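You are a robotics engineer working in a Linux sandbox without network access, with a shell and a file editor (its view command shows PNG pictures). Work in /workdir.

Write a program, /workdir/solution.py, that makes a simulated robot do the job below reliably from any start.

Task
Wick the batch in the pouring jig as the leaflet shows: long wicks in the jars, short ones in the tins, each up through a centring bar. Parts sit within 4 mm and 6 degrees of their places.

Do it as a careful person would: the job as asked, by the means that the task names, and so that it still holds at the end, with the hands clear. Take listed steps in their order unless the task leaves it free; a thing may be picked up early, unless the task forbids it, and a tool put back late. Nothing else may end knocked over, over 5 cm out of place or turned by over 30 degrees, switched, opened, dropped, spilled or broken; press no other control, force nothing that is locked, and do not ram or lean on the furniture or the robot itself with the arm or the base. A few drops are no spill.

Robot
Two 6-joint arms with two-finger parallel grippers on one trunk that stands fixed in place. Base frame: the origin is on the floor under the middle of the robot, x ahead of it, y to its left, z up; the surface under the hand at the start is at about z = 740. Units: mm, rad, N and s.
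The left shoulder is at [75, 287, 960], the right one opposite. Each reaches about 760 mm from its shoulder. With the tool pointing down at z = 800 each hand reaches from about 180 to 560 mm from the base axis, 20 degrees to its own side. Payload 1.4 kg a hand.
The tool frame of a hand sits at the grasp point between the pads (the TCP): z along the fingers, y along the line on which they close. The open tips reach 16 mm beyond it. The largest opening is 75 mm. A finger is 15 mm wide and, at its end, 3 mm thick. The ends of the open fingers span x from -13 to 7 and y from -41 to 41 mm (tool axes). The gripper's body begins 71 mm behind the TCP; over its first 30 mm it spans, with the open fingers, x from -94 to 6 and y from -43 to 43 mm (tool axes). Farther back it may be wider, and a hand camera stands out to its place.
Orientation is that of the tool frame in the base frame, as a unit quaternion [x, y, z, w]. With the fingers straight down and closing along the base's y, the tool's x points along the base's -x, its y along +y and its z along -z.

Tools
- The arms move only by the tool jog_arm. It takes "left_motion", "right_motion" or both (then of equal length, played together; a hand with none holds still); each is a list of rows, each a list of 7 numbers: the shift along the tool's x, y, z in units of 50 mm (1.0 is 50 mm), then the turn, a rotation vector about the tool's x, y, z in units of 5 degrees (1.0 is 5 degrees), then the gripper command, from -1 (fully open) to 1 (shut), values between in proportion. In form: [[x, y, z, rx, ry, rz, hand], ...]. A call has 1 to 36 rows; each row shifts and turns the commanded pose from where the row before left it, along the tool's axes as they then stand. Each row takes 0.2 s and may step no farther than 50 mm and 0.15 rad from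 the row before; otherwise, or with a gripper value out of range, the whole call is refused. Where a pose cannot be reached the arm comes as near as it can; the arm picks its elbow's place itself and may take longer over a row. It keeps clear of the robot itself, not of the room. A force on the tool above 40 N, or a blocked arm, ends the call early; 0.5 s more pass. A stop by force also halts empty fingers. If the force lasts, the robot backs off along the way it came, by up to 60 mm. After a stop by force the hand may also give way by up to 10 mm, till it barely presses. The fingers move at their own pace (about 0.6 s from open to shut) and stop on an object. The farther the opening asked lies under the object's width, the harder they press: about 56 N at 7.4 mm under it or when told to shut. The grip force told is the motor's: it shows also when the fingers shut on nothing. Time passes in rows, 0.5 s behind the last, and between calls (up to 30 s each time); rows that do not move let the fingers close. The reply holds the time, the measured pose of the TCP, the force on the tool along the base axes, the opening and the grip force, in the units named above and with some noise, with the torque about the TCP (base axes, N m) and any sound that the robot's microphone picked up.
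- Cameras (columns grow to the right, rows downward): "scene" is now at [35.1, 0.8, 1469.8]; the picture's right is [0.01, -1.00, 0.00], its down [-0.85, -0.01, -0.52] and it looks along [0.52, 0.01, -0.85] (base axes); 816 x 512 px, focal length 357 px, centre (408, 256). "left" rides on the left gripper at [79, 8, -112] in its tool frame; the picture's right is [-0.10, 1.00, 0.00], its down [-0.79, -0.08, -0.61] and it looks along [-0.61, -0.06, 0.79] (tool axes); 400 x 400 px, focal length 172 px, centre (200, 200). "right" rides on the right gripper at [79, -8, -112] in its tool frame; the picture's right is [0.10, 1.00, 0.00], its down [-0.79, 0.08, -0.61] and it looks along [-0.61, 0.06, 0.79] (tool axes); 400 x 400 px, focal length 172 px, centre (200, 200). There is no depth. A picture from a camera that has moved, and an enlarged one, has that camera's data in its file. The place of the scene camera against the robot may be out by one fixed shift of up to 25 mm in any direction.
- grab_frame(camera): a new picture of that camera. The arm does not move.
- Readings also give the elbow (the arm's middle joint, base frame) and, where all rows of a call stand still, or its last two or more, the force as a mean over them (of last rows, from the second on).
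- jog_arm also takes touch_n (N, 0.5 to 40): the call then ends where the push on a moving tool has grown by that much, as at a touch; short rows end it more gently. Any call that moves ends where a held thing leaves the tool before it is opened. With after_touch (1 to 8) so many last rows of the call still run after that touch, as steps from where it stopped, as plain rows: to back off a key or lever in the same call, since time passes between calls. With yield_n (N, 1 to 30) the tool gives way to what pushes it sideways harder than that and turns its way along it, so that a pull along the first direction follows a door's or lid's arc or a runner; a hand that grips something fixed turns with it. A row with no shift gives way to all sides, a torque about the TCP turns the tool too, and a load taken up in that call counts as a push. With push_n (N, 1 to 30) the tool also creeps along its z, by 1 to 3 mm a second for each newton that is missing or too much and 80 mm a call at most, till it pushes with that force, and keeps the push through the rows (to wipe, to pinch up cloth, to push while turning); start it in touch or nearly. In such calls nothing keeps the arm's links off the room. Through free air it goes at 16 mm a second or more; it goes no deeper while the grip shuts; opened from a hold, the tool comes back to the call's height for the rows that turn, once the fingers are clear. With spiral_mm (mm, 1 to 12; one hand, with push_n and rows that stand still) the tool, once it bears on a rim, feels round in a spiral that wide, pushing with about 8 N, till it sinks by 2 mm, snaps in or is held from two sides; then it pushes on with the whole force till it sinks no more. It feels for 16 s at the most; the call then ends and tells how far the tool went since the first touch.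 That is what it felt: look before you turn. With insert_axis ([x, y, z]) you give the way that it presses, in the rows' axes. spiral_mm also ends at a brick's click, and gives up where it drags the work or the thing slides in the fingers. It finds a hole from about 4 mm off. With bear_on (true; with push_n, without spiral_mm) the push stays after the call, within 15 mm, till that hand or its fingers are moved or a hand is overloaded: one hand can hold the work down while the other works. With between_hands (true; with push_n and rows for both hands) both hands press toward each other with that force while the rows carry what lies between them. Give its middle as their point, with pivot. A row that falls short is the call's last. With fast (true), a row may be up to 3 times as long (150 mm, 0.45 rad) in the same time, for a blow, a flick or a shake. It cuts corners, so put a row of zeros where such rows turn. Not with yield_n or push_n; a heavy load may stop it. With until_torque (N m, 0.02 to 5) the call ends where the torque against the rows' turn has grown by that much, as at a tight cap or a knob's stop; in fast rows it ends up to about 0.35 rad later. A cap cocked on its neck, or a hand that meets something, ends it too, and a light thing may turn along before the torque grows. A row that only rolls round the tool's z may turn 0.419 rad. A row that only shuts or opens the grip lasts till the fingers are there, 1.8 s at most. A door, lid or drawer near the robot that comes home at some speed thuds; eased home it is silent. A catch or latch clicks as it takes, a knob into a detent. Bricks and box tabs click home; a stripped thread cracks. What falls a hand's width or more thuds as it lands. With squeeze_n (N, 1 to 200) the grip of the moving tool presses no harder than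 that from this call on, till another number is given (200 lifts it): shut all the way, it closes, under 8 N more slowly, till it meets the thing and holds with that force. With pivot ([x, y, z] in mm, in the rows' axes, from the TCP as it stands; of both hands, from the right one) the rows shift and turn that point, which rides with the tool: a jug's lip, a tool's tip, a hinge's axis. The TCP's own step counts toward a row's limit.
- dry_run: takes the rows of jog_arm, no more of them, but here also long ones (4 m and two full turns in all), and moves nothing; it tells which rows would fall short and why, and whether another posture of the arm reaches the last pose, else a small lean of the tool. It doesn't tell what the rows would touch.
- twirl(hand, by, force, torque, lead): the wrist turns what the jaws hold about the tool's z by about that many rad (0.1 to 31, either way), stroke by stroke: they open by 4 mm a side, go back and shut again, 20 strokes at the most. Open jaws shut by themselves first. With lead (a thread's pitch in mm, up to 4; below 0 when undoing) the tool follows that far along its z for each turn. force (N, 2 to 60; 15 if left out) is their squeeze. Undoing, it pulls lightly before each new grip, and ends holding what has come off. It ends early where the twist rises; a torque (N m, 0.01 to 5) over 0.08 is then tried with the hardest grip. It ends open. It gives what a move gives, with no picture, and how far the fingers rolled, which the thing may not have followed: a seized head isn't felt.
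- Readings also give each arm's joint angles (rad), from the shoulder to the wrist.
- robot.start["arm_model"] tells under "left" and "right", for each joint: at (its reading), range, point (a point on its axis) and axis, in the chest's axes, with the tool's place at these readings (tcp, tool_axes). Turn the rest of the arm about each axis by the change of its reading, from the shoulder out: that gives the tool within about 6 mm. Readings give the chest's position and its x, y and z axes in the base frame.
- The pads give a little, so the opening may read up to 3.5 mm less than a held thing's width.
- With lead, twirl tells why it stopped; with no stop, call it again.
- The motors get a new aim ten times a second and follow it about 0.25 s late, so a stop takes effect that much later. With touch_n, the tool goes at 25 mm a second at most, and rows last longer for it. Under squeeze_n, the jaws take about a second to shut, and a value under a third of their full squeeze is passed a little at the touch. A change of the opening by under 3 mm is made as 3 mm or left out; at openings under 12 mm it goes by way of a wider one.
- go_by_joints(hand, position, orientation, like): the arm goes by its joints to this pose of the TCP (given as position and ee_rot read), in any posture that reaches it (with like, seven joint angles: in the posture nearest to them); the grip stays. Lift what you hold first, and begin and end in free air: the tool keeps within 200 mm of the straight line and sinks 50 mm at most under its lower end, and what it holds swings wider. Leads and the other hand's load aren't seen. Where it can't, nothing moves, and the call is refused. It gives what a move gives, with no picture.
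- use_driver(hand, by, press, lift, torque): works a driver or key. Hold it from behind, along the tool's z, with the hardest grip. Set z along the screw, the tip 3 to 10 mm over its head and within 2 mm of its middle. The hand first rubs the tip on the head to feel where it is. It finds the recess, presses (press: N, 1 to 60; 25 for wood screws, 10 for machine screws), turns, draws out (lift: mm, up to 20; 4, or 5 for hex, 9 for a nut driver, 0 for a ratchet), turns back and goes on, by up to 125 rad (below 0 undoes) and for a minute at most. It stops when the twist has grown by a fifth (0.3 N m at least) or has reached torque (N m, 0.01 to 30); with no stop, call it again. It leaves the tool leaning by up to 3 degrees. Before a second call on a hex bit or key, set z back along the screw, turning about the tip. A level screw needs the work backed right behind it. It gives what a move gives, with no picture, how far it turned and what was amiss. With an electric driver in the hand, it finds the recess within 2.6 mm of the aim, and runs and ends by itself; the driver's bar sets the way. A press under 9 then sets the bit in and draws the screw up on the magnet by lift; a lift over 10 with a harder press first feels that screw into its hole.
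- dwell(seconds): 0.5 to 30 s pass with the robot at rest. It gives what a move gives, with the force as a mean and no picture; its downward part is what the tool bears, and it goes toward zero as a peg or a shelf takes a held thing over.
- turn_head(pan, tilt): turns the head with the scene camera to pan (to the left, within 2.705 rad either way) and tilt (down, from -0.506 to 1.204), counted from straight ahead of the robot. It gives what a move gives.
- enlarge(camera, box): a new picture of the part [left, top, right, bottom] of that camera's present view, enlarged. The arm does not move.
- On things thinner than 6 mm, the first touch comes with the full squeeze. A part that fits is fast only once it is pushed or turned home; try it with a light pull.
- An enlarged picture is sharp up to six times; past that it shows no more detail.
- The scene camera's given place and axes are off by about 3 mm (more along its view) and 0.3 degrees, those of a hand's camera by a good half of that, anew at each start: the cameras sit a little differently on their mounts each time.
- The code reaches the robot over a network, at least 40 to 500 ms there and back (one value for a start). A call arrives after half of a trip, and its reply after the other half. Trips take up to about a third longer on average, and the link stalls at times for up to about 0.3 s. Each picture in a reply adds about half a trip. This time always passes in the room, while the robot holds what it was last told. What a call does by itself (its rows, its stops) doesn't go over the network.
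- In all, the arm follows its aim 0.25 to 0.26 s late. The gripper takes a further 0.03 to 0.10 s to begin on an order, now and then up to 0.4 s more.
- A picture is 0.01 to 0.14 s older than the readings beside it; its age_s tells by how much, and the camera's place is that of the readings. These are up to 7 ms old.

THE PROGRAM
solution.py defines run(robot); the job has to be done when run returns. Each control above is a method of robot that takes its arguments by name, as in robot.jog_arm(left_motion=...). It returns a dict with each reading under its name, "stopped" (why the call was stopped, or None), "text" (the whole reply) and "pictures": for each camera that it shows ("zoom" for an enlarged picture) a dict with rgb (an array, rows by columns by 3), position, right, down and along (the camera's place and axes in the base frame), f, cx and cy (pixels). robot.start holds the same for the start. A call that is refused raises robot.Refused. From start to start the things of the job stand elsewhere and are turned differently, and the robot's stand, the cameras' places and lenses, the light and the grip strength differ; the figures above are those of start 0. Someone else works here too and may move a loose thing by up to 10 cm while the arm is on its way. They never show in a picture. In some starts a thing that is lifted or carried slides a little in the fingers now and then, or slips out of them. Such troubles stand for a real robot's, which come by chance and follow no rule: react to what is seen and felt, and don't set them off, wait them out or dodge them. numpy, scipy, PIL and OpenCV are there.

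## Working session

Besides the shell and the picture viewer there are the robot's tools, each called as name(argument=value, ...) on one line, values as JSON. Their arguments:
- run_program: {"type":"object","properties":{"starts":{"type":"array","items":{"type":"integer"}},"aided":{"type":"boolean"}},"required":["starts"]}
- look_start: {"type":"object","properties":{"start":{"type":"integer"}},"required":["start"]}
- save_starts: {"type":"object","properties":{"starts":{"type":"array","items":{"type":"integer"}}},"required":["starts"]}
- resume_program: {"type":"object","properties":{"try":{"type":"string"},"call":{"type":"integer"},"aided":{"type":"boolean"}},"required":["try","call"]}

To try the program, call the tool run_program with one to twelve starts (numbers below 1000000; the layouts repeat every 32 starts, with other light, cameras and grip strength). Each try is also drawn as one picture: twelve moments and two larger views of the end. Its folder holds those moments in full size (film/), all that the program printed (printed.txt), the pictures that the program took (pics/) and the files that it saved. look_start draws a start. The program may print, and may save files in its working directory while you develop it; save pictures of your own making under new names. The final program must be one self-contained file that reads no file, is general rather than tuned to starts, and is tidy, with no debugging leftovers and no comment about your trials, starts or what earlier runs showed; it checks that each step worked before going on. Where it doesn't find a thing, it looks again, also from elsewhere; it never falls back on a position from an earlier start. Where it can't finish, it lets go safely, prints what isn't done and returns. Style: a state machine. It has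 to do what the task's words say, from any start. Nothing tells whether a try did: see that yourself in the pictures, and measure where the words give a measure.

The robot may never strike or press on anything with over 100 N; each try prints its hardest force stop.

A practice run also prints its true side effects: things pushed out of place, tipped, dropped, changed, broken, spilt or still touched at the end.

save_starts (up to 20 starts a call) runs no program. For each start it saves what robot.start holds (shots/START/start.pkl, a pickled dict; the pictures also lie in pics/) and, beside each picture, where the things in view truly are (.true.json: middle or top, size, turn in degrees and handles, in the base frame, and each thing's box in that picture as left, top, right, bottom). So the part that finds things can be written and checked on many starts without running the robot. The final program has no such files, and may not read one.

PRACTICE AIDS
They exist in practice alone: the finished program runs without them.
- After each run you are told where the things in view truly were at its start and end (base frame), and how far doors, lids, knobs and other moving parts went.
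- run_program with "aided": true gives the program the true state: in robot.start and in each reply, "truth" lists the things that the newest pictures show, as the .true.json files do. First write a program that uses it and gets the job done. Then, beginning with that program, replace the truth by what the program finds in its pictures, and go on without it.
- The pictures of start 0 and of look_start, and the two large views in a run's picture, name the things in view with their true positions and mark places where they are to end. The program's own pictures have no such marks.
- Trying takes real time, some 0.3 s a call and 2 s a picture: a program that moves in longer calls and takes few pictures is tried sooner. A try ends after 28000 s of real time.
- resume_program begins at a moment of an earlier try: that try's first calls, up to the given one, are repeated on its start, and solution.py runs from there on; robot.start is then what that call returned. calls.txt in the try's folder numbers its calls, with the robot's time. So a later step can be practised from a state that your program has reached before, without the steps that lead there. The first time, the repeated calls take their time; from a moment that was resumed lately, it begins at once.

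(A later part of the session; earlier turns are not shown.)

```bash
cd /workdir; ls -la runs/010_start5 runs/011* ; for d in runs/010_start5 runs/011*; do echo "== $d"; ls $d/pics | wc -l; ls $d/pics | tail -3; head -c 5000 $d/printed.txt; done; free -m; nproc
```

```text
runs/010_start5:
total 120
drwxr-xr-x  4 agent agent  4096 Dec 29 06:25 .
drwxr-xr-x 23 agent agent  4096 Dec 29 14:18 ..
drwxr-xr-x  2 agent agent 16384 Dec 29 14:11 .link
drwxr-xr-x  2 agent agent 12288 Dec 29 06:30 pics
-rw-r--r--  1 agent agent  9399 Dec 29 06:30 printed.txt
-rw-r--r--  1 agent agent 72250 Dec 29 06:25 solution.py

runs/011_start3:
total 124
drwxr-xr-x  4 agent agent  4096 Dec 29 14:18 .
drwxr-xr-x 23 agent agent  4096 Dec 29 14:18 ..
drwxr-xr-x  2 agent agent 20480 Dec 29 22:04 .link
drwxr-xr-x  2 agent agent 12288 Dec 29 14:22 pics
-rw-r--r--  1 agent agent 10357 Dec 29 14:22 printed.txt
-rw-r--r--  1 agent agent 72250 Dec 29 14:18 solution.py
== runs/010_start5
228
274_left.png
275_zoom.json
275_zoom.png
#10 SURVEY {'jar': 3, 'tin': 2, 'bar': 5, 'long wick': 3, 'short wick': 2} [0, 0, 0, 0, 0]
  #13 cal left [-10.3  -2.2  -1.3   1.3   1.7  -4.1]
  #16 cal left [ 1.3  0.3 -2.2  0.6  0.3  0. ]
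  #19 cal left [-2.7 -1.2  0.1 -0.3  0.3 -0.6]
  #22 cal left [-0.2 -0.4  0.4 -0.2  0.   0.2]
  #26 cal right [-12.6  -8.   -3.6  -0.5  -0.3   1.5]
  #29 cal right [-2.2  0.9 -0.6  1.1  0.2 -0.1]
#30 t=51 CHOOSE tin at [526.9 -68.5] -> 3 right tilt 16 az 30/0 open 74 gap 18/5
  #33 part True s=0.91 loc [ 0.2 -1.4  0.6  0.7 -0.7 -0. ] |  true-est [ 0.5  0.3 -0. ] tilt 0/0.0
  #36 part True s=0.88 loc [ 0.5 -0.7  0.2  0.3 -0.3  0. ] |  true-est [ 0.9  0.5 -0. ] tilt 0/0.0
  #38 settle True n=2 from [ 2.5  2.3 18. ] to [ 0.   0.1 -0.5  0.  -0.3 -0.4]
  #41 part True s=0.76 loc [ 0.8 -0.2  0.2 -0.1  0.  -0. ] |  true-est [ 0.4  0.3 -0. ] tilt 0/0.0
  #43 settle True n=2 from [-1.3 -0.8 -0.7] to [ 1.1 -0.2 -0.9 -0.  -0.2  0.1]
  #47 load True s=0.95 loc [-0.4 -0.1 -0.9  0.1 -0.   0. ] | hold [ 9.  -0.  29.6] axis [-15.6   1.2 -55.1] open 53.0 true-est [ 0.2 -0.2  1.3] tilt 0/1.1
  #50 load True s=0.9 loc [ 2.2 -2.8 -2.2 -0.1  0.3 -0.2] | hold [ 9.   0.2 29.6] axis [-15.2  -0.1 -55.3] open 53.0 true-est [-0.9 -0.2  1.4] tilt 1/1.0
  #53 load True s=0.96 loc [ 0.7  0.   0.7  0.1 -0.1 -0.1] | hold [ 9.4  0.  29.3] axis [-16.5   0.6 -54.9] open 53.0 true-est [-0.2 -0.4  1.6] tilt 1/1.4
  #61 settle True n=8 from [-1.2 -0.8  6.4] to [ 0.1 -0.3  1.1 -0.  -0.3 -0.5]
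  #62 glide [ 0.5 -0.1 -0.1  0.1 -0.2 -0.2] F [-0.2 -0.5  3.5]
  #66 check  s=0.95 loc [-1.   0.4 -0.8 -0.1 -0.1  0.1] | off [-1.7 -0.1  0.1 -0.   0.2  0. ] top [-1.5 -0.1  0.1] true-est [0.6 0.1 0.9] tilt 0/0.2
#66 t=96 CHOOSE tin at [580.4  16.6] -> 1 left tilt 32 az -15/-75 open 74 gap 12/6
  #70 part False s=0.73 loc [-0.2  0.5 -4.4  0.7  0.2  0. ] |  true-est [-5.7  3.9 -0. ] tilt 0/0.0
Setback: things have moved round the tin
#77 SURVEY {'jar': 3, 'tin': 1, 'bar': 5, 'short wick': 2, 'long wick': 3} [0, 0, 0, 1, 0]
#77 t=116 CHOOSE tin at [580.3  16.5] -> 1 left tilt 32 az -15/-75 open 74 gap 12/6
  #80 part True s=0.89 loc [ 0.5 -0.   0.6  0.3  0.1  0. ] |  true-est [-2.4  1.  -0. ] tilt 0/0.0
  #83 part True s=0.82 loc [-1.4 -0.1  0.9  0.2 -0.1  0.1] |  true-est [-1.1 -1.2 -0. ] tilt 0/0.0
  #89 settle True n=6 from [-1.6 -3.2 14. ] to [ 0.5 -1.4  1.   0.1  0.4 -0.1]
  #90 glide [-1.  -0.1  1.9  0.1  0.3 -0.1] F [ 0.4 -0.8  0.5]
  #92 part True s=0.92 loc [ 0.1  0.3 -0.  -0.  -0.2 -0.1] |  true-est [-0.3  0.4 -0. ] tilt 0/0.0
  #101 settle False n=9 from [0.5 2.1 1.6] to [-0.8  0.6 -0.6 -0.1  0.5  0.3]
  #105 load True s=0.96 loc [-0.6  0.3 -0.5 -0.  -0.   0.1] | hold [14.9  0.4 24. ] axis [-29.9  -1.3 -48.8] open 52.4 true-est [-0.1  0.5 -1.1] tilt 1/1.2
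  #108 load True s=0.78 loc [ 1.1 -2.9  0.9 -0.1  0.4 -0.1] | hold [15.2 -0.2 23.8] axis [-30.3  -0.3 -48.6] open 52.4 true-est [0. 0. 0.] tilt 2/1.9
  #111 load True s=0.91 loc [ 2.1 -1.1 -0.3 -0.1  0.1 -0.1] | hold [15.2 -0.  23.9] axis [-30.2  -0.4 -48.7] open 52.4 true-est [-0.6  0.   0.7] tilt 1/0.3
  #113 settle True n=2 from [ 1.6 -0.   0.3] to [ 0.3  0.4 -0.7  0.1  0.1 -0.4]
  #114 glide [ 0.   0.2  1.3 -0.   0.2  0.5] F [1.5 1.  5.7]
  #118 check  s=0.79 loc [-0.2 -0.1 -0.4  0.   0.1  0. ] | off [ 0.5 -1.5 -0.5 -1.3  0.8 -0. ] top [ 1.1 -0.6 -0.5] true-est [-0.8  1.   1.5] tilt 0/1.5
#118 t=174 CHOOSE jar at [322.8 369.4] -> 2 left tilt 0 az 90/-135 open 74 gap 44/19
  #121 part True s=0.9 loc [ 1.5 -1.   0.5 -0.5 -0.2 -0.2] |  true-est [ 0.7 -0.1 -0. ] tilt 0/0.0
  #124 part True s=0.91 loc [ 0.3  1.5  0.1 -0.1 -0.2  0.3] |  true-est [ 0.9  0.  -0. ] tilt 0/0.0
  #126 settle True n=2 from [ 1.2  1.8 11. ] to [-0.9 -0.4 -1.1 -0.1  0.1  0.1]
  #127 glide [-0.8 -0.1 -1.1 -0.1  0.1 -0.1] F [-0.7  0.6  1.2]
  #129 part True s=0.89 loc [ 0.6  0.1 -0.5 -0.1 -0.1  0.1] |  true-est [ 0.8  0.1 -0. ] tilt 0/0.0
  #130 settle True n=1 from [-0.3  0.1 -1.5] to [-0.5 -0.2 -1.2 -0.  -0.  -0.2]
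  #134 load True s=0.84 loc [ 0.1  0.1 -0.5 -0.   0.   0. ] | hold [-0.   0.1 54.4] axis [ -0.   -0.4 -57.3] open 53.0 true-est [ 0.1 -0.   0.3] tilt 0/0.2
  #138 load True s=0.87 loc [-0.2  0.7 -0.5  0.2  0.1  0. ] | hold [-0.3  0.1 54.6] axis [ -0.   -0.5 -57.3] open 53.0 true-est [0.2 0.4 0.9] tilt 1/1.1
  #141 load True s=0.88 loc [ 1.  -0.   0.2  0.   0.1 -0. ] | hold [-0.1  0.3 54.2] axis [  0.1  -0.7 -57.3] open 53.0 true-est [-0.3  0.3 -0.1] tilt 1/0.5
  #146 settle True n=5 from [-1.  -1.4  1.1] to [-0.3 -0.1 -0.9 -0.1  0.3 -0. ]
  #147 glide [-0.  -0.4  1.7 -0.2 -0.  -0.1] F [ 0.8 -0.8  3.7]
  #151 check  s=0.9 loc [-0.7 -0.4 -0.7  0.1 -0.1 -0. ] | off [ 0.4  0.4  0.7  0.8 -0.9  0. ] top [-0.7 -0.5  0.7] true-est [-0.9  0.   0.3] tilt 0/1.2
#151 t=226 CHOOSE jar at [500.6 296.4] -> 4 left tilt 0 az -90/60 open 74 gap 19/27
  #154 part True s=0.92 loc [ 0.2 -0.8  0.6 -0.5  0.1  0. ] |  true-est [-0.4 -0.5 -0. ] tilt 0/0.0
  #157 part True s=0.86 loc [ 0.2  0.1 -0.1  0.   0.2  0. ] |  true-est [-0.4 -0.3 -0. ] tilt 0/0== runs/011_start3
260
287_left.png
288_zoom.json
288_zoom.png
#10 SURVEY {'jar': 3, 'tin': 2, 'bar': 5, 'short wick': 2, 'long wick': 3} [0, 0, 0, 0, 0]
  #13 cal left [ 4.9  9.  -1.   1.   1.6  1.4]
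  #16 cal left [-1.   2.1 -3.7 -0.1  0.4  0.1]
  #19 cal left [-0.1 -2.2  0.5 -0.3  0.  -0.5]
  #22 cal left [-0.6 -0.5  0.4 -0.  -0.   0.2]
  #26 cal right [ 2.8  4.3 -3.4 -0.6 -0.7 -1.3]
  #29 cal right [ 0.6  2.8  0.2  0.5 -0.9  0.2]
#30 t=52 CHOOSE tin at [618.4 249.9] -> 1 left tilt 24 az 0/30 open 74 gap 21/5
  #33 part True s=0.9 loc [-1.9 -1.7 -1.8 -0.2  0.7 -0.1] |  true-est [ 1.   0.9 -0. ] tilt 0/0.0
  #36 part False s=0.0 loc [-0.1 -1.8  0.4 -0.2  0.1 -0.1] |  true-est [ 12.9 -50.5  -0. ] tilt 0/0.0
Setback: things have moved round the tin
#43 SURVEY {'jar': 3, 'tin': 2, 'bar': 5, 'short wick': 2, 'long wick': 3} [0, 0, 0, 0, 0]
#43 t=65 CHOOSE tin at [618.7 -85.6] -> 3 right tilt 32 az 30/-30 open 74 gap 24/6
  #46 part True s=0.95 loc [ 2.9  3.3  1.1 -0.1  0.4 -0.2] |  true-est [-0.  -2.5 -0. ] tilt 0/0.0
  #49 part True s=0.89 loc [-0.7  0.4  1.9  0.2  0.   0.2] |  true-est [-0.5 -1.7 -0. ] tilt 0/0.0
  #50 settle True n=1 from [-1.5  1.7 13.5] to [ 0.6  0.3  0.6 -0.1  0.6  0.1]
  #53 part True s=0.97 loc [ 0.3 -0.8 -0.   0.4 -0.4  0.3] |  true-est [-1.2 -1.5 -0. ] tilt 0/0.0
  #55 settle True n=2 from [ 0.  -3.3  0. ] to [ 0.7 -0.2  0.9  0.  -0.1 -0.2]
  #59 load True s=0.9 loc [ 0.2 -1.5 -0.7 -0.1 -0.2 -0.2] | hold [17.2  0.1 25.7] axis [-31.    0.1 -48.2] open 52.1 true-est [-0.2 -1.5 -0.5] tilt 0/0.8
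  #62 load True s=0.96 loc [ 2.4 -2.  -1.8 -0.2 -0.  -0.4] | hold [17.3  0.1 25.5] axis [-31.1   0.2 -48.2] open 52.1 true-est [-0.6  0.5  1.1] tilt 1/1.2
  #65 load True s=1.0 loc [ 1.  -0.1  0.1 -0.1 -0.1 -0.2] | hold [17.4  0.1 25.5] axis [-31.    0.3 -48.2] open 52.1 true-est [-0.3  0.1  1.1] tilt 1/0.3
  #73 settle False n=8 from [1.4 0.8 2.9] to [-2.4 -2.3 -3.  -0.9  0.2  0.3]
  #74 glide [ 0.9 -1.1  0.8 -0.  -0.1 -0.1] F [-1.2 -2.   1.8]
  #78 check  s=0.92 loc [-1.5  0.4 -0.4  0.1  0.1  0.3] | off [-1.2  0.  -0.3  0.   0.   0. ] top [-1.2  0.  -0.3] true-est [ 0.2 -0.   1.3] tilt 0/0.0
#78 t=116 CHOOSE tin at [626.4 196.2] -> 1 left tilt 24 az 0/30 open 74 gap 11/5
  #82 part True s=0.93 loc [-1.6  1.7 -1.6  0.2  0.6 -0.2] |  true-est [ 0.4  0.7 -0. ] tilt 0/0.0
  #85 part True s=0.89 loc [-0.4 -1.1  1.5  0.2 -0.1 -0. ] |  true-est [ 0.4  0.1 -0. ] tilt 0/0.0
  #87 settle True n=2 from [-2.7 -1.5  3.4] to [-0.   0.2 -0.4  0.1  0.5  0.4]
  #88 glide [ 0.2  0.2  3.7  0.2  0.1 -0. ] F [1.1 0.2 1.1]
  #90 part True s=0.95 loc [ 0.6 -0.1  0.5  0.  -0.3 -0. ] |  true-est [-0.4  0.6 -0. ] tilt 0/0.0
  #95 settle True n=5 from [0.4 0.5 3.6] to [ 0.5  0.   0.3 -0.1  0.  -0.2]
  #99 load True s=0.95 loc [-0.8 -0.2 -0.6  0.1 -0.1 -0.1] | hold [10.1 -0.2 23.9] axis [-23.2  -0.2 -52.4] open 53.2 true-est [ 0.5  0.7 -1.6] tilt 0/0.3
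  #102 load True s=0.95 loc [ 1.3  2.7 -0.4 -0.1 -0.1  0.1] | hold [10.3 -0.3 24.3] axis [-23.7  -0.  -52.2] open 53.2 true-est [-0.2 -0.5  0.6] tilt 0/1.2
  #105 load True s=1.0 loc [ 0.9  0.2  0.5  0.  -0.1 -0. ] | hold [10.1 -0.2 24.5] axis [-23.6  -0.2 -52.2] open 53.2 true-est [-0.5 -0.5  1.1] tilt 1/0.5
  #109 settle True n=4 from [0.3 0.5 3.9] to [0.2 0.4 0.5 0.5 0.2 0.3]
  #110 glide [ 0.3  1.1  1.3  0.2 -0.1  0. ] F [ 0.3 -0.1  1. ]
  #114 check  s=0.96 loc [-0.5 -0.9 -0.9 -0.1  0.1 -0.3] | off [-1.  -0.3  0.1  0.3 -0.2  0. ] top [-1.1 -0.5  0.1] true-est [1.1 0.4 0.9] tilt 0/0.3
#114 t=173 CHOOSE jar at [308.1 382.8] -> 0 left tilt 0 az 30/-90 open 74 gap 47/36
  #117 part True s=0.95 loc [-0.7 -1.4  0.4 -0.2 -0.3 -0. ] |  true-est [ 1.2 -1.5  0. ] tilt 0/0.0
  #120 part True s=0.94 loc [-0.  -0.5  0.5 -0.1 -0.  -0. ] |  true-est [ 1.4 -1.4  0. ] tilt 0/0.0
  #122 settle True n=2 from [ 0.8 -0.3 12.2] to [-0.   0.1  0.4  0.1  0.2  0. ]
  #123 glide [-0.5 -0.9  0.5 -0.1 -0.1 -0.1] F [ 0.3 -0.6  1. ]
  #125 part True s=0.89 loc [ 0.2  0.7 -0.2 -0.   0.   0.3] |  true-est [ 1.1 -1.3  0. ] tilt 0/0.0
  #125 settle True n=0 from [-0.9 -0.1 -0.7] to [-0.9 -0.1 -0.7  0.1 -0.1  0.2]
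  #129 load True s=0.92 loc [-0.1  0.2 -0.1 -0.  -0.1 -0. ] | hold [-1.9  0.  52.7] axis [  0.   -0.2 -57.3] open 53.6 true-est [ 1.4 -1.   0. ] tilt 0/0.1
  #132 load True s=0.9 loc [-0.4 -0.8  0.  -0.2 -0.2  0.1] | hold [-1.9  0.  52.8] axis [ -0.3  -0.3 -57.3] open 53.6 true-est [-0.3  0.   0.8] tilt 1/0.3
  #135 load True s=0.9 loc [-0.6 -1.8  0.2 -0.2  0.  -0.3] | hold [-1.8  0.3 52.7] axis [ -0.3  -0.5 -57.3] open 53.6 true-est [-0.2 -0.5  1.2] tilt 1/0.2
  #139 settle True n=4 from [-1.9 -1.6 -0.2] to [ 0.5 -0.4 -0.3 -0.1 -0.  -0.3]
  #140 glide [-0.  -0.2  1.9 -0.1  0.  -0.1] F [-0.5 -0.3  3.9]
  #144 check  s=0.92 loc [-0.  -0.1 -1.1  0.1 -0.1  0.1] | off [-0.3  0.8  0.1  0.7 -0.5  0. ] top [-0.8 -0.   0.1] true-est [0.5 0.6 0.9] tilt 0/0.9
#144 t=215 CHOOSE jar at [529.1 359.1] -> 2 left tilt 0 az 105/60 open 74 gap 19/27
  #147 part True s=0.9 loc [ 0.1 -0.4  0.9  0.2 -0.1 -0. ] |  true-est [-0.7 -0.4 -0. ] tilt 0/0.0
  #150 part True s=0.95 l               total        used        free      shared  buff/cache   available
Mem:            3984         241        3837          13          59        3743
Swap:              0           0           0
2
```

```bash
cd /workdir; tail -c 4500 runs/010_start5/printed.txt; echo ------; tail -c 5500 runs/011_start3/printed.txt; ls runs/010_start5 runs/010_start5/.link | head -30
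```

```text
0.0
  #157 part True s=0.86 loc [ 0.2  0.1 -0.1  0.   0.2  0. ] |  true-est [-0.4 -0.3 -0. ] tilt 0/0.0
  #158 settle True n=1 from [ 0.5  0.4 10.9] to [-0.3  0.2 -0.1 -0.1  1.2  0. ]
  #159 glide [ 0.7 -0.3  0.4 -0.  -0.2 -0.1] F [1.3 0.4 1.4]
  #161 part True s=0.82 loc [0.3 0.5 0.  0.1 0.  0.1] |  true-est [-0.4 -0.2 -0. ] tilt 0/0.0
  #161 settle True n=0 from [0.7 0.6 0.2] to [ 0.7  0.6  0.2  0.2 -0.1 -0.1]
  #165 load True s=0.9 loc [ 0.2  0.  -1.1  0.1  0.   0.1] | hold [-1.1 -0.2 52.2] axis [ -0.3  -0.2 -57.3] open 53.7 true-est [-0.5  0.2  0.7] tilt 1/1.0
  #168 load True s=0.85 loc [ 1.5  3.3 -2.1  0.4 -0.3  0.2] | hold [-1.  -0.1 52.3] axis [ -0.3   0.1 -57.3] open 53.7 true-est [-0.1  0.6  0.7] tilt 1/1.1
  #171 load True s=0.92 loc [ 1.1  1.5 -0.4  0.1  0.2  0. ] | hold [-0.9 -0.2 52.3] axis [ -0.4   0.2 -57.3] open 53.7 true-est [ 0.1 -0.2  0.8] tilt 1/0.6
  #176 settle True n=5 from [-0.3  2.4  0.2] to [ 0.1 -0.2 -0.1 -0.1  0.3  0.2]
  #177 glide [ 0.2  1.7  0.8  0.2 -0.   0.1] F [-1.9  1.4  1.6]
  #181 check  s=0.93 loc [-0.5 -0.3 -1.2 -0.1  0.1 -0. ] | off [-0.6  0.2  0.2 -0.8  0.6 -0. ] top [0.1 1.1 0.2] true-est [0.3 0.4 0.8] tilt 0/1.0
#181 t=267 CHOOSE jar at [503.7 112. ] -> 0 left tilt 8 az 45/75 open 74 gap 16/44
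  #184 part True s=0.9 loc [-1.7 -0.4  0.5 -0.4  0.  -0.2] |  true-est [ 0.4  0.8 -0. ] tilt 0/0.0
  #187 part True s=0.88 loc [-0.1 -0.7  0.9 -0.1 -0.1 -0.3] |  true-est [ 0.5  0.8 -0. ] tilt 0/0.0
  #188 settle True n=1 from [ 0.1 -1.8 12.1] to [ 0.8  0.8 -1.3  0.2  0.9  0.1]
  #189 glide [ 0.4 -0.5  1.3  0.3 -0.  -0.1] F [-2.7  1.4  1.3]
  #191 part True s=0.89 loc [ 0.8  1.1  0.3  0.  -0.1  0.2] |  true-est [ 0.7  1.6 -0. ] tilt 0/0.0
  #193 settle True n=2 from [1.8 1.6 1.3] to [-1.3  0.5 -1.4  0.4  0.   0.1]
  #197 load True s=0.93 loc [-0.2  0.3 -1.3 -0.1  0.   0. ] | hold [ 6.6 -1.2 52.4] axis [ -7.8   1.  -56.8] open 53.7 true-est [-0.2  1.4 -0.1] tilt 0/0.5
  #200 load True s=0.92 loc [ 0.3 -1.7 -0.4 -0.1  0.1 -0.1] | hold [ 7.1 -0.6 52.1] axis [ -8.3   0.5 -56.7] open 53.7 true-est [-0.3  0.6  1.5] tilt 1/1.1
  #203 load True s=0.87 loc [ 0.3 -0.8  0.4  0.2 -0.1  0. ] | hold [ 7.1 -0.9 52.2] axis [ -8.2   0.7 -56.7] open 53.7 true-est [-0.7  0.7  1. ] tilt 0/0.2
  #203 settle True n=0 from [-0.3 -0.6  1. ] to [-0.3 -0.6  1.   0.2  0.   0.5]
  #204 glide [-0.6 -1.   0.9 -0.   0.4 -0.3] F [-1.  -1.1  2.5]
  #208 check  s=0.89 loc [ 0.1 -0.2 -0.4 -0.   0.  -0. ] | off [-0.4 -0.8 -0.2  0.3  0.2  0. ] top [-0.2 -1.1 -0.2] true-est [-0.7  0.9  1.2] tilt 0/0.3
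#208 t=300 CHOOSE short wick at [542.  409.4] -> 3 left tilt 0 az -90/15 open 30 gap 47/11
  #211 part True s=1.0 loc [-0.4 -1.2 -0.1 -0.4 -0.3 -0. ] |  true-est [-0.2 -1.3 -0. ] tilt 0/0.0
  #214 part True s=1.0 loc [-0.8 -0.4 -0.2 -0.3 -0.1 -0. ] |  true-est [ 0.5 -1.3 -0. ] tilt 0/0.0
  #216 settle True n=2 from [ 0.6 -1.  11. ] to [ 1.5 -0.  -2.  -0.3  1.  -0.3]
  #217 glide [-0.7  1.8 -1.5 -0.1  0.3  0.4] F [-4.3 -0.3  0.8]
  #219 part True s=0.94 loc [ 0.4 -0.4 -0.2 -0.1  0.   0.2] |  true-est [ 0.8 -1.6 -0. ] tilt 0/0.0
  #225 settle True n=6 from [ 0.3  1.9 -1.8] to [-1.1  0.6 -1.4  0.1  0.4  0.8]
  #229 load True s=1.0 loc [-0.2  0.6 -0.4  0.  -0.1 -0.1] | hold [-4.2 -0.3 60.6] axis [  0.6  -0.6 -57.3] open 1.4 true-est [0.  1.5 3.7] tilt 0/0.3
  #232 load True s=0.91 loc [ 0.3  1.6 -2.1  0.2 -0.1  0.1] | hold [-4.2 -0.3 61.6] axis [  2.   -0.7 -57.3] open 1.4 true-est [-1.8  0.6  5.2] tilt 1/1.5
  #235 load True s=0.91 loc [-0.6 -1.1  0.4 -0.1 -0.1 -0.3] | hold [-5.1 -0.4 63.4] axis [  3.   -0.5 -57.2] open 1.4 true-est [-1.3  0.5  7.7] tilt 1/1.5
  #236 settle True n=1 from [ 1.2 -2.4  3.2] to [-0.7 -0.8 -0.1 -0.1  0.1 -0.2]
  #237 glide [-2.7  0.4 -2.2  0.   0.5  0.1] F [ 1.1 -0.3  0.4]
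numpy/_core/fromnumeric.py:3860: RuntimeWarning: Mean of empty slice.
  return _methods._mean(a, axis=axis, dtype=dtype,
numpy/_core/_methods.py:144: RuntimeWarning: invalid value encountered in scalar divide
  ret = ret.dtype.type(ret / rcount)
solution.py:363: RuntimeWarning: Mean of empty slice.
  scores.append((found / (found + 0.25)).mean(1))
numpy/_core/_methods.py:136: RuntimeWarning: invalid value encountered in divide
  ret = um.true_divide(
------
 open 74 gap 19/27
  #147 part True s=0.9 loc [ 0.1 -0.4  0.9  0.2 -0.1 -0. ] |  true-est [-0.7 -0.4 -0. ] tilt 0/0.0
  #150 part True s=0.95 loc [-0.2  0.2 -0.2  0.2  0.1  0. ] |  true-est [-0.9  0.1 -0. ] tilt 0/0.0
  #152 settle True n=2 from [-0.2  1.2 12. ] to [-0.5  0.4 -1.8 -0.1  0.1  0.3]
  #153 glide [-0.1  1.1  1.8 -0.1  0.1  0.3] F [ 0.1 -0.7  1.2]
  #155 part True s=0.93 loc [-0.1 -0.5 -0.4 -0.1  0.   0. ] |  true-est [-0.9  0.2 -0. ] tilt 0/0.0
  #155 settle True n=0 from [0.3 1.1 1. ] to [ 0.3  1.1  1.  -0.1  0.1  0.3]
  #159 load True s=0.92 loc [ 0.2  0.2 -0.6  0.2 -0.1  0.1] | hold [ 0.6 -0.4 52.4] axis [  0.4   0.2 -57.3] open 53.2 true-est [-0.   0.5 -1. ] tilt 1/0.5
  #162 load True s=0.9 loc [ 2.   2.2 -1.   0.2 -0.   0.2] | hold [-0.2 -1.1 53.1] axis [  0.6   0.9 -57.3] open 53.2 true-est [-1.1  0.5  2. ] tilt 0/0.5
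  #165 load True s=0.95 loc [ 1.1  0.8  0.4  0.  -0.1  0.1] | hold [ 0.6 -0.5 52.3] axis [  0.3   0.3 -57.3] open 53.2 true-est [-0.   0.5  1.1] tilt 1/1.0
  #168 settle True n=3 from [-1.5  0.7  0.9] to [ 0.3 -0.2 -0.  -0.1 -0.   0.2]
  #169 glide [-0.6 -0.6  1.5  0.   0.3  0.2] F [0.6 0.1 3. ]
  #173 check  s=0.92 loc [ 0.1  0.1 -0.9 -0.   0.  -0. ] | off [-1.  -1.   0.4 -0.2  0.2 -0. ] top [-0.9 -0.8  0.4] true-est [-0.   0.9  0.6] tilt 0/0.3
#173 t=258 CHOOSE jar at [522. 176.] -> 4 left tilt 0 az 75/-150 open 74 gap 19/12
  #176 part True s=0.93 loc [-0.  -0.6  0.2 -0.4 -0.1 -0.1] |  true-est [-0.1 -0.2 -0. ] tilt 0/0.0
  #179 part True s=0.88 loc [-0.5 -0.3  0.2  0.  -0.  -0.1] |  true-est [ 0.1  0.1 -0. ] tilt 0/0.0
  #180 settle True n=1 from [ 0.6  0.7 12.3] to [ 0.4 -1.1 -0.6  0.6  0.9  0.1]
  #181 glide [ 0.4  0.2  0.9 -0.1  0.  -0.1] F [-0.4 -0.7  1.6]
  #183 part True s=0.88 loc [ 0.3 -0.  -0.1  0.1 -0.   0.1] |  true-est [ 0.1  0.3 -0. ] tilt 0/0.0
  #183 settle True n=0 from [0.8 0.4 0.8] to [ 0.8  0.4  0.8  0.1  0.  -0. ]
  #187 load True s=0.86 loc [ 0.1 -0.  -1.1 -0.  -0.1 -0. ] | hold [ 0.3 -0.4 53.2] axis [  0.1   0.3 -57.3] open 53.2 true-est [0.2 0.5 0.5] tilt 1/0.5
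  #191 load True s=0.84 loc [ 2.   1.1 -1.4  0.1  0.   0.1] | hold [ 0.2 -0.1 53.4] axis [ -0.1  -0.1 -57.3] open 53.2 true-est [0.  0.7 1.2] tilt 1/0.9
  #194 load True s=0.89 loc [ 0.2  0.8 -0.5  0.2  0.1 -0. ] | hold [ 0.4 -0.1 53.4] axis [ -0.3  -0.2 -57.3] open 53.2 true-est [0.2 0.3 1. ] tilt 1/0.7
  #197 settle True n=3 from [-1.6  1.9  0. ] to [ 0.5 -0.3 -1.   0.   0.1 -0.2]
  #198 glide [ 0.1 -0.2  1.3  0.3  0.2 -0. ] F [ 2.1 -2.1  3.5]
  #202 check  s=0.89 loc [ 0.3  0.1 -0.7 -0.  -0.1 -0. ] | off [ 0.8  0.7 -0.2  0.5 -0.7  0. ] top [-0.1  0.1 -0.2] true-est [-0.3 -0.4  1.2] tilt 0/0.9
#202 t=304 CHOOSE short wick at [358.6 230.2] -> 3 left tilt 0 az 60/15 open 30 gap 16/11
  #205 part True s=0.92 loc [-0.3 -0.1 -0.4 -0.2 -0.3 -0.3] |  true-est [-0.4 -0.1  0. ] tilt 0/0.0
  #208 part True s=0.97 loc [ 0.4  0.3  0.3  0.  -0.2 -0. ] |  true-est [-0.3 -0.3  0. ] tilt 0/0.0
  #210 settle True n=2 from [ 1.5 -0.4 10.3] to [ 0.8 -0.2  0.8  0.1 -0.2 -0.2]
  #211 glide [ 1.2  0.2 -0.5 -0.1 -0.1 -0.2] F [-0.3  0.1  1.2]
  #213 part True s=1.0 loc [ 0.4 -0.3  0.3  0.  -0.1  0. ] |  true-est [-0.2 -0.5  0. ] tilt 0/0.0
  #214 settle True n=1 from [ 1.6 -0.2 -0.9] to [-1.3  0.  -1.  -0.2  0.2 -0.1]
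  #218 load False s=0.62 loc [ 0.1 -0.1 -0.5 -0.1 -0.  -0.1] | hold [-3.6 -0.1 63.9] axis [  1.8  -0.3 -57.3] open 1.1 true-est [-0.7 -1.9  5.6] tilt 0/1.6
Setback: the short wick has left the fingers
#226 SURVEY {'bar': 5, 'short wick': 2, 'long wick': 3} [1, 1, 1, 1, 1]
#226 t=336 CHOOSE short wick at [359.9 230.4] -> 3 left tilt 0 az -90/15 open 30 gap 24/11
  #229 part True s=1.0 loc [-0.4 -0.2  0.4 -0.2 -0.3  0.1] |  true-est [ 0.4 -0.1  0. ] tilt 0/0.0
  #232 part True s=1.0 loc [ 0.2 -0.2  0.3 -0.2 -0.1  0.1] |  true-est [0.5 0.  0. ] tilt 0/0.0
  #234 settle True n=2 from [ 1.   0.3 12.2] to [ 0.4  0.3 -0.4  0.1  0.1 -0.3]
  #235 glide [-1.   0.9 -0.7  0.3  0.3 -0.3] F [0.2 0.2 1.6]
  #237 part True s=1.0 loc [ 0.6 -0.2  0.1 -0.1 -0.  -0. ] |  true-est [ 0.5 -0.   0. ] tilt 0/0.0
  #237 settle True n=0 from [-0.5  0.6 -1.4] to [-0.5  0.6 -1.4  0.3  0.5 -0.4]
  #241 load True s=0.97 loc [-0.2 -0.2 -0.5 -0.1 -0.   0. ] | hold [-3.4 -0.5 62.9] axis [  3.    1.  -57.2] open 1.5 true-est [-0.5  1.   5.5] tilt 0/3.0
  #244 load True s=1.0 loc [ 2.7  1.3 -1.4  0.1 -0.4  0.1] | hold [-3.7 -0.7 64.6] axis [  4.7   1.4 -57.1] open 1.5 true-est [-0.  -0.5  8.1] tilt 1/3.7
  #247 load True s=0.97 loc [-1.8 -1.   0.   0.1  0.2 -0.2] | hold [-4.3 -0.9 65.3] axis [  6.8   1.7 -56.9] open 1.5 true-est [ 0.4 -0.7  8.9] tilt 5/2.0
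  #249 settle True n=2 from [-0.2 -0.2  3.4] to [ 0.8 -0.7  0.1 -0.1 -0.1 -0.3]
  #250 glide [-1.1 -0.   1.1  0.1  0.4  0.1] F [-1.5  1.2  0.2]
numpy/_core/fromnumeric.py:3860: RuntimeWarning: Mean of empty slice.
  return _methods._mean(a, axis=axis, dtype=dtype,
numpy/_core/_methods.py:144: RuntimeWarning: invalid value encountered in scalar divide
  ret = ret.dtype.type(ret / rcount)
solution.py:363: RuntimeWarning: Mean of empty slice.
  scores.append((found / (found + 0.25)).mean(1))
numpy/_core/_methods.py:136: RuntimeWarning: invalid value encountered in divide
  ret = um.true_divide(
runs/010_start5:
pics
printed.txt
solution.py

runs/010_start5/.link:
answer0
answer1
answer10
answer100
answer101
answer102
answer103
answer104
answer105
answer106
answer107
answer108
answer109
answer11
answer110
answer111
answer112
answer113
answer114
answer115
answer116
answer117
answer118
answer119
```

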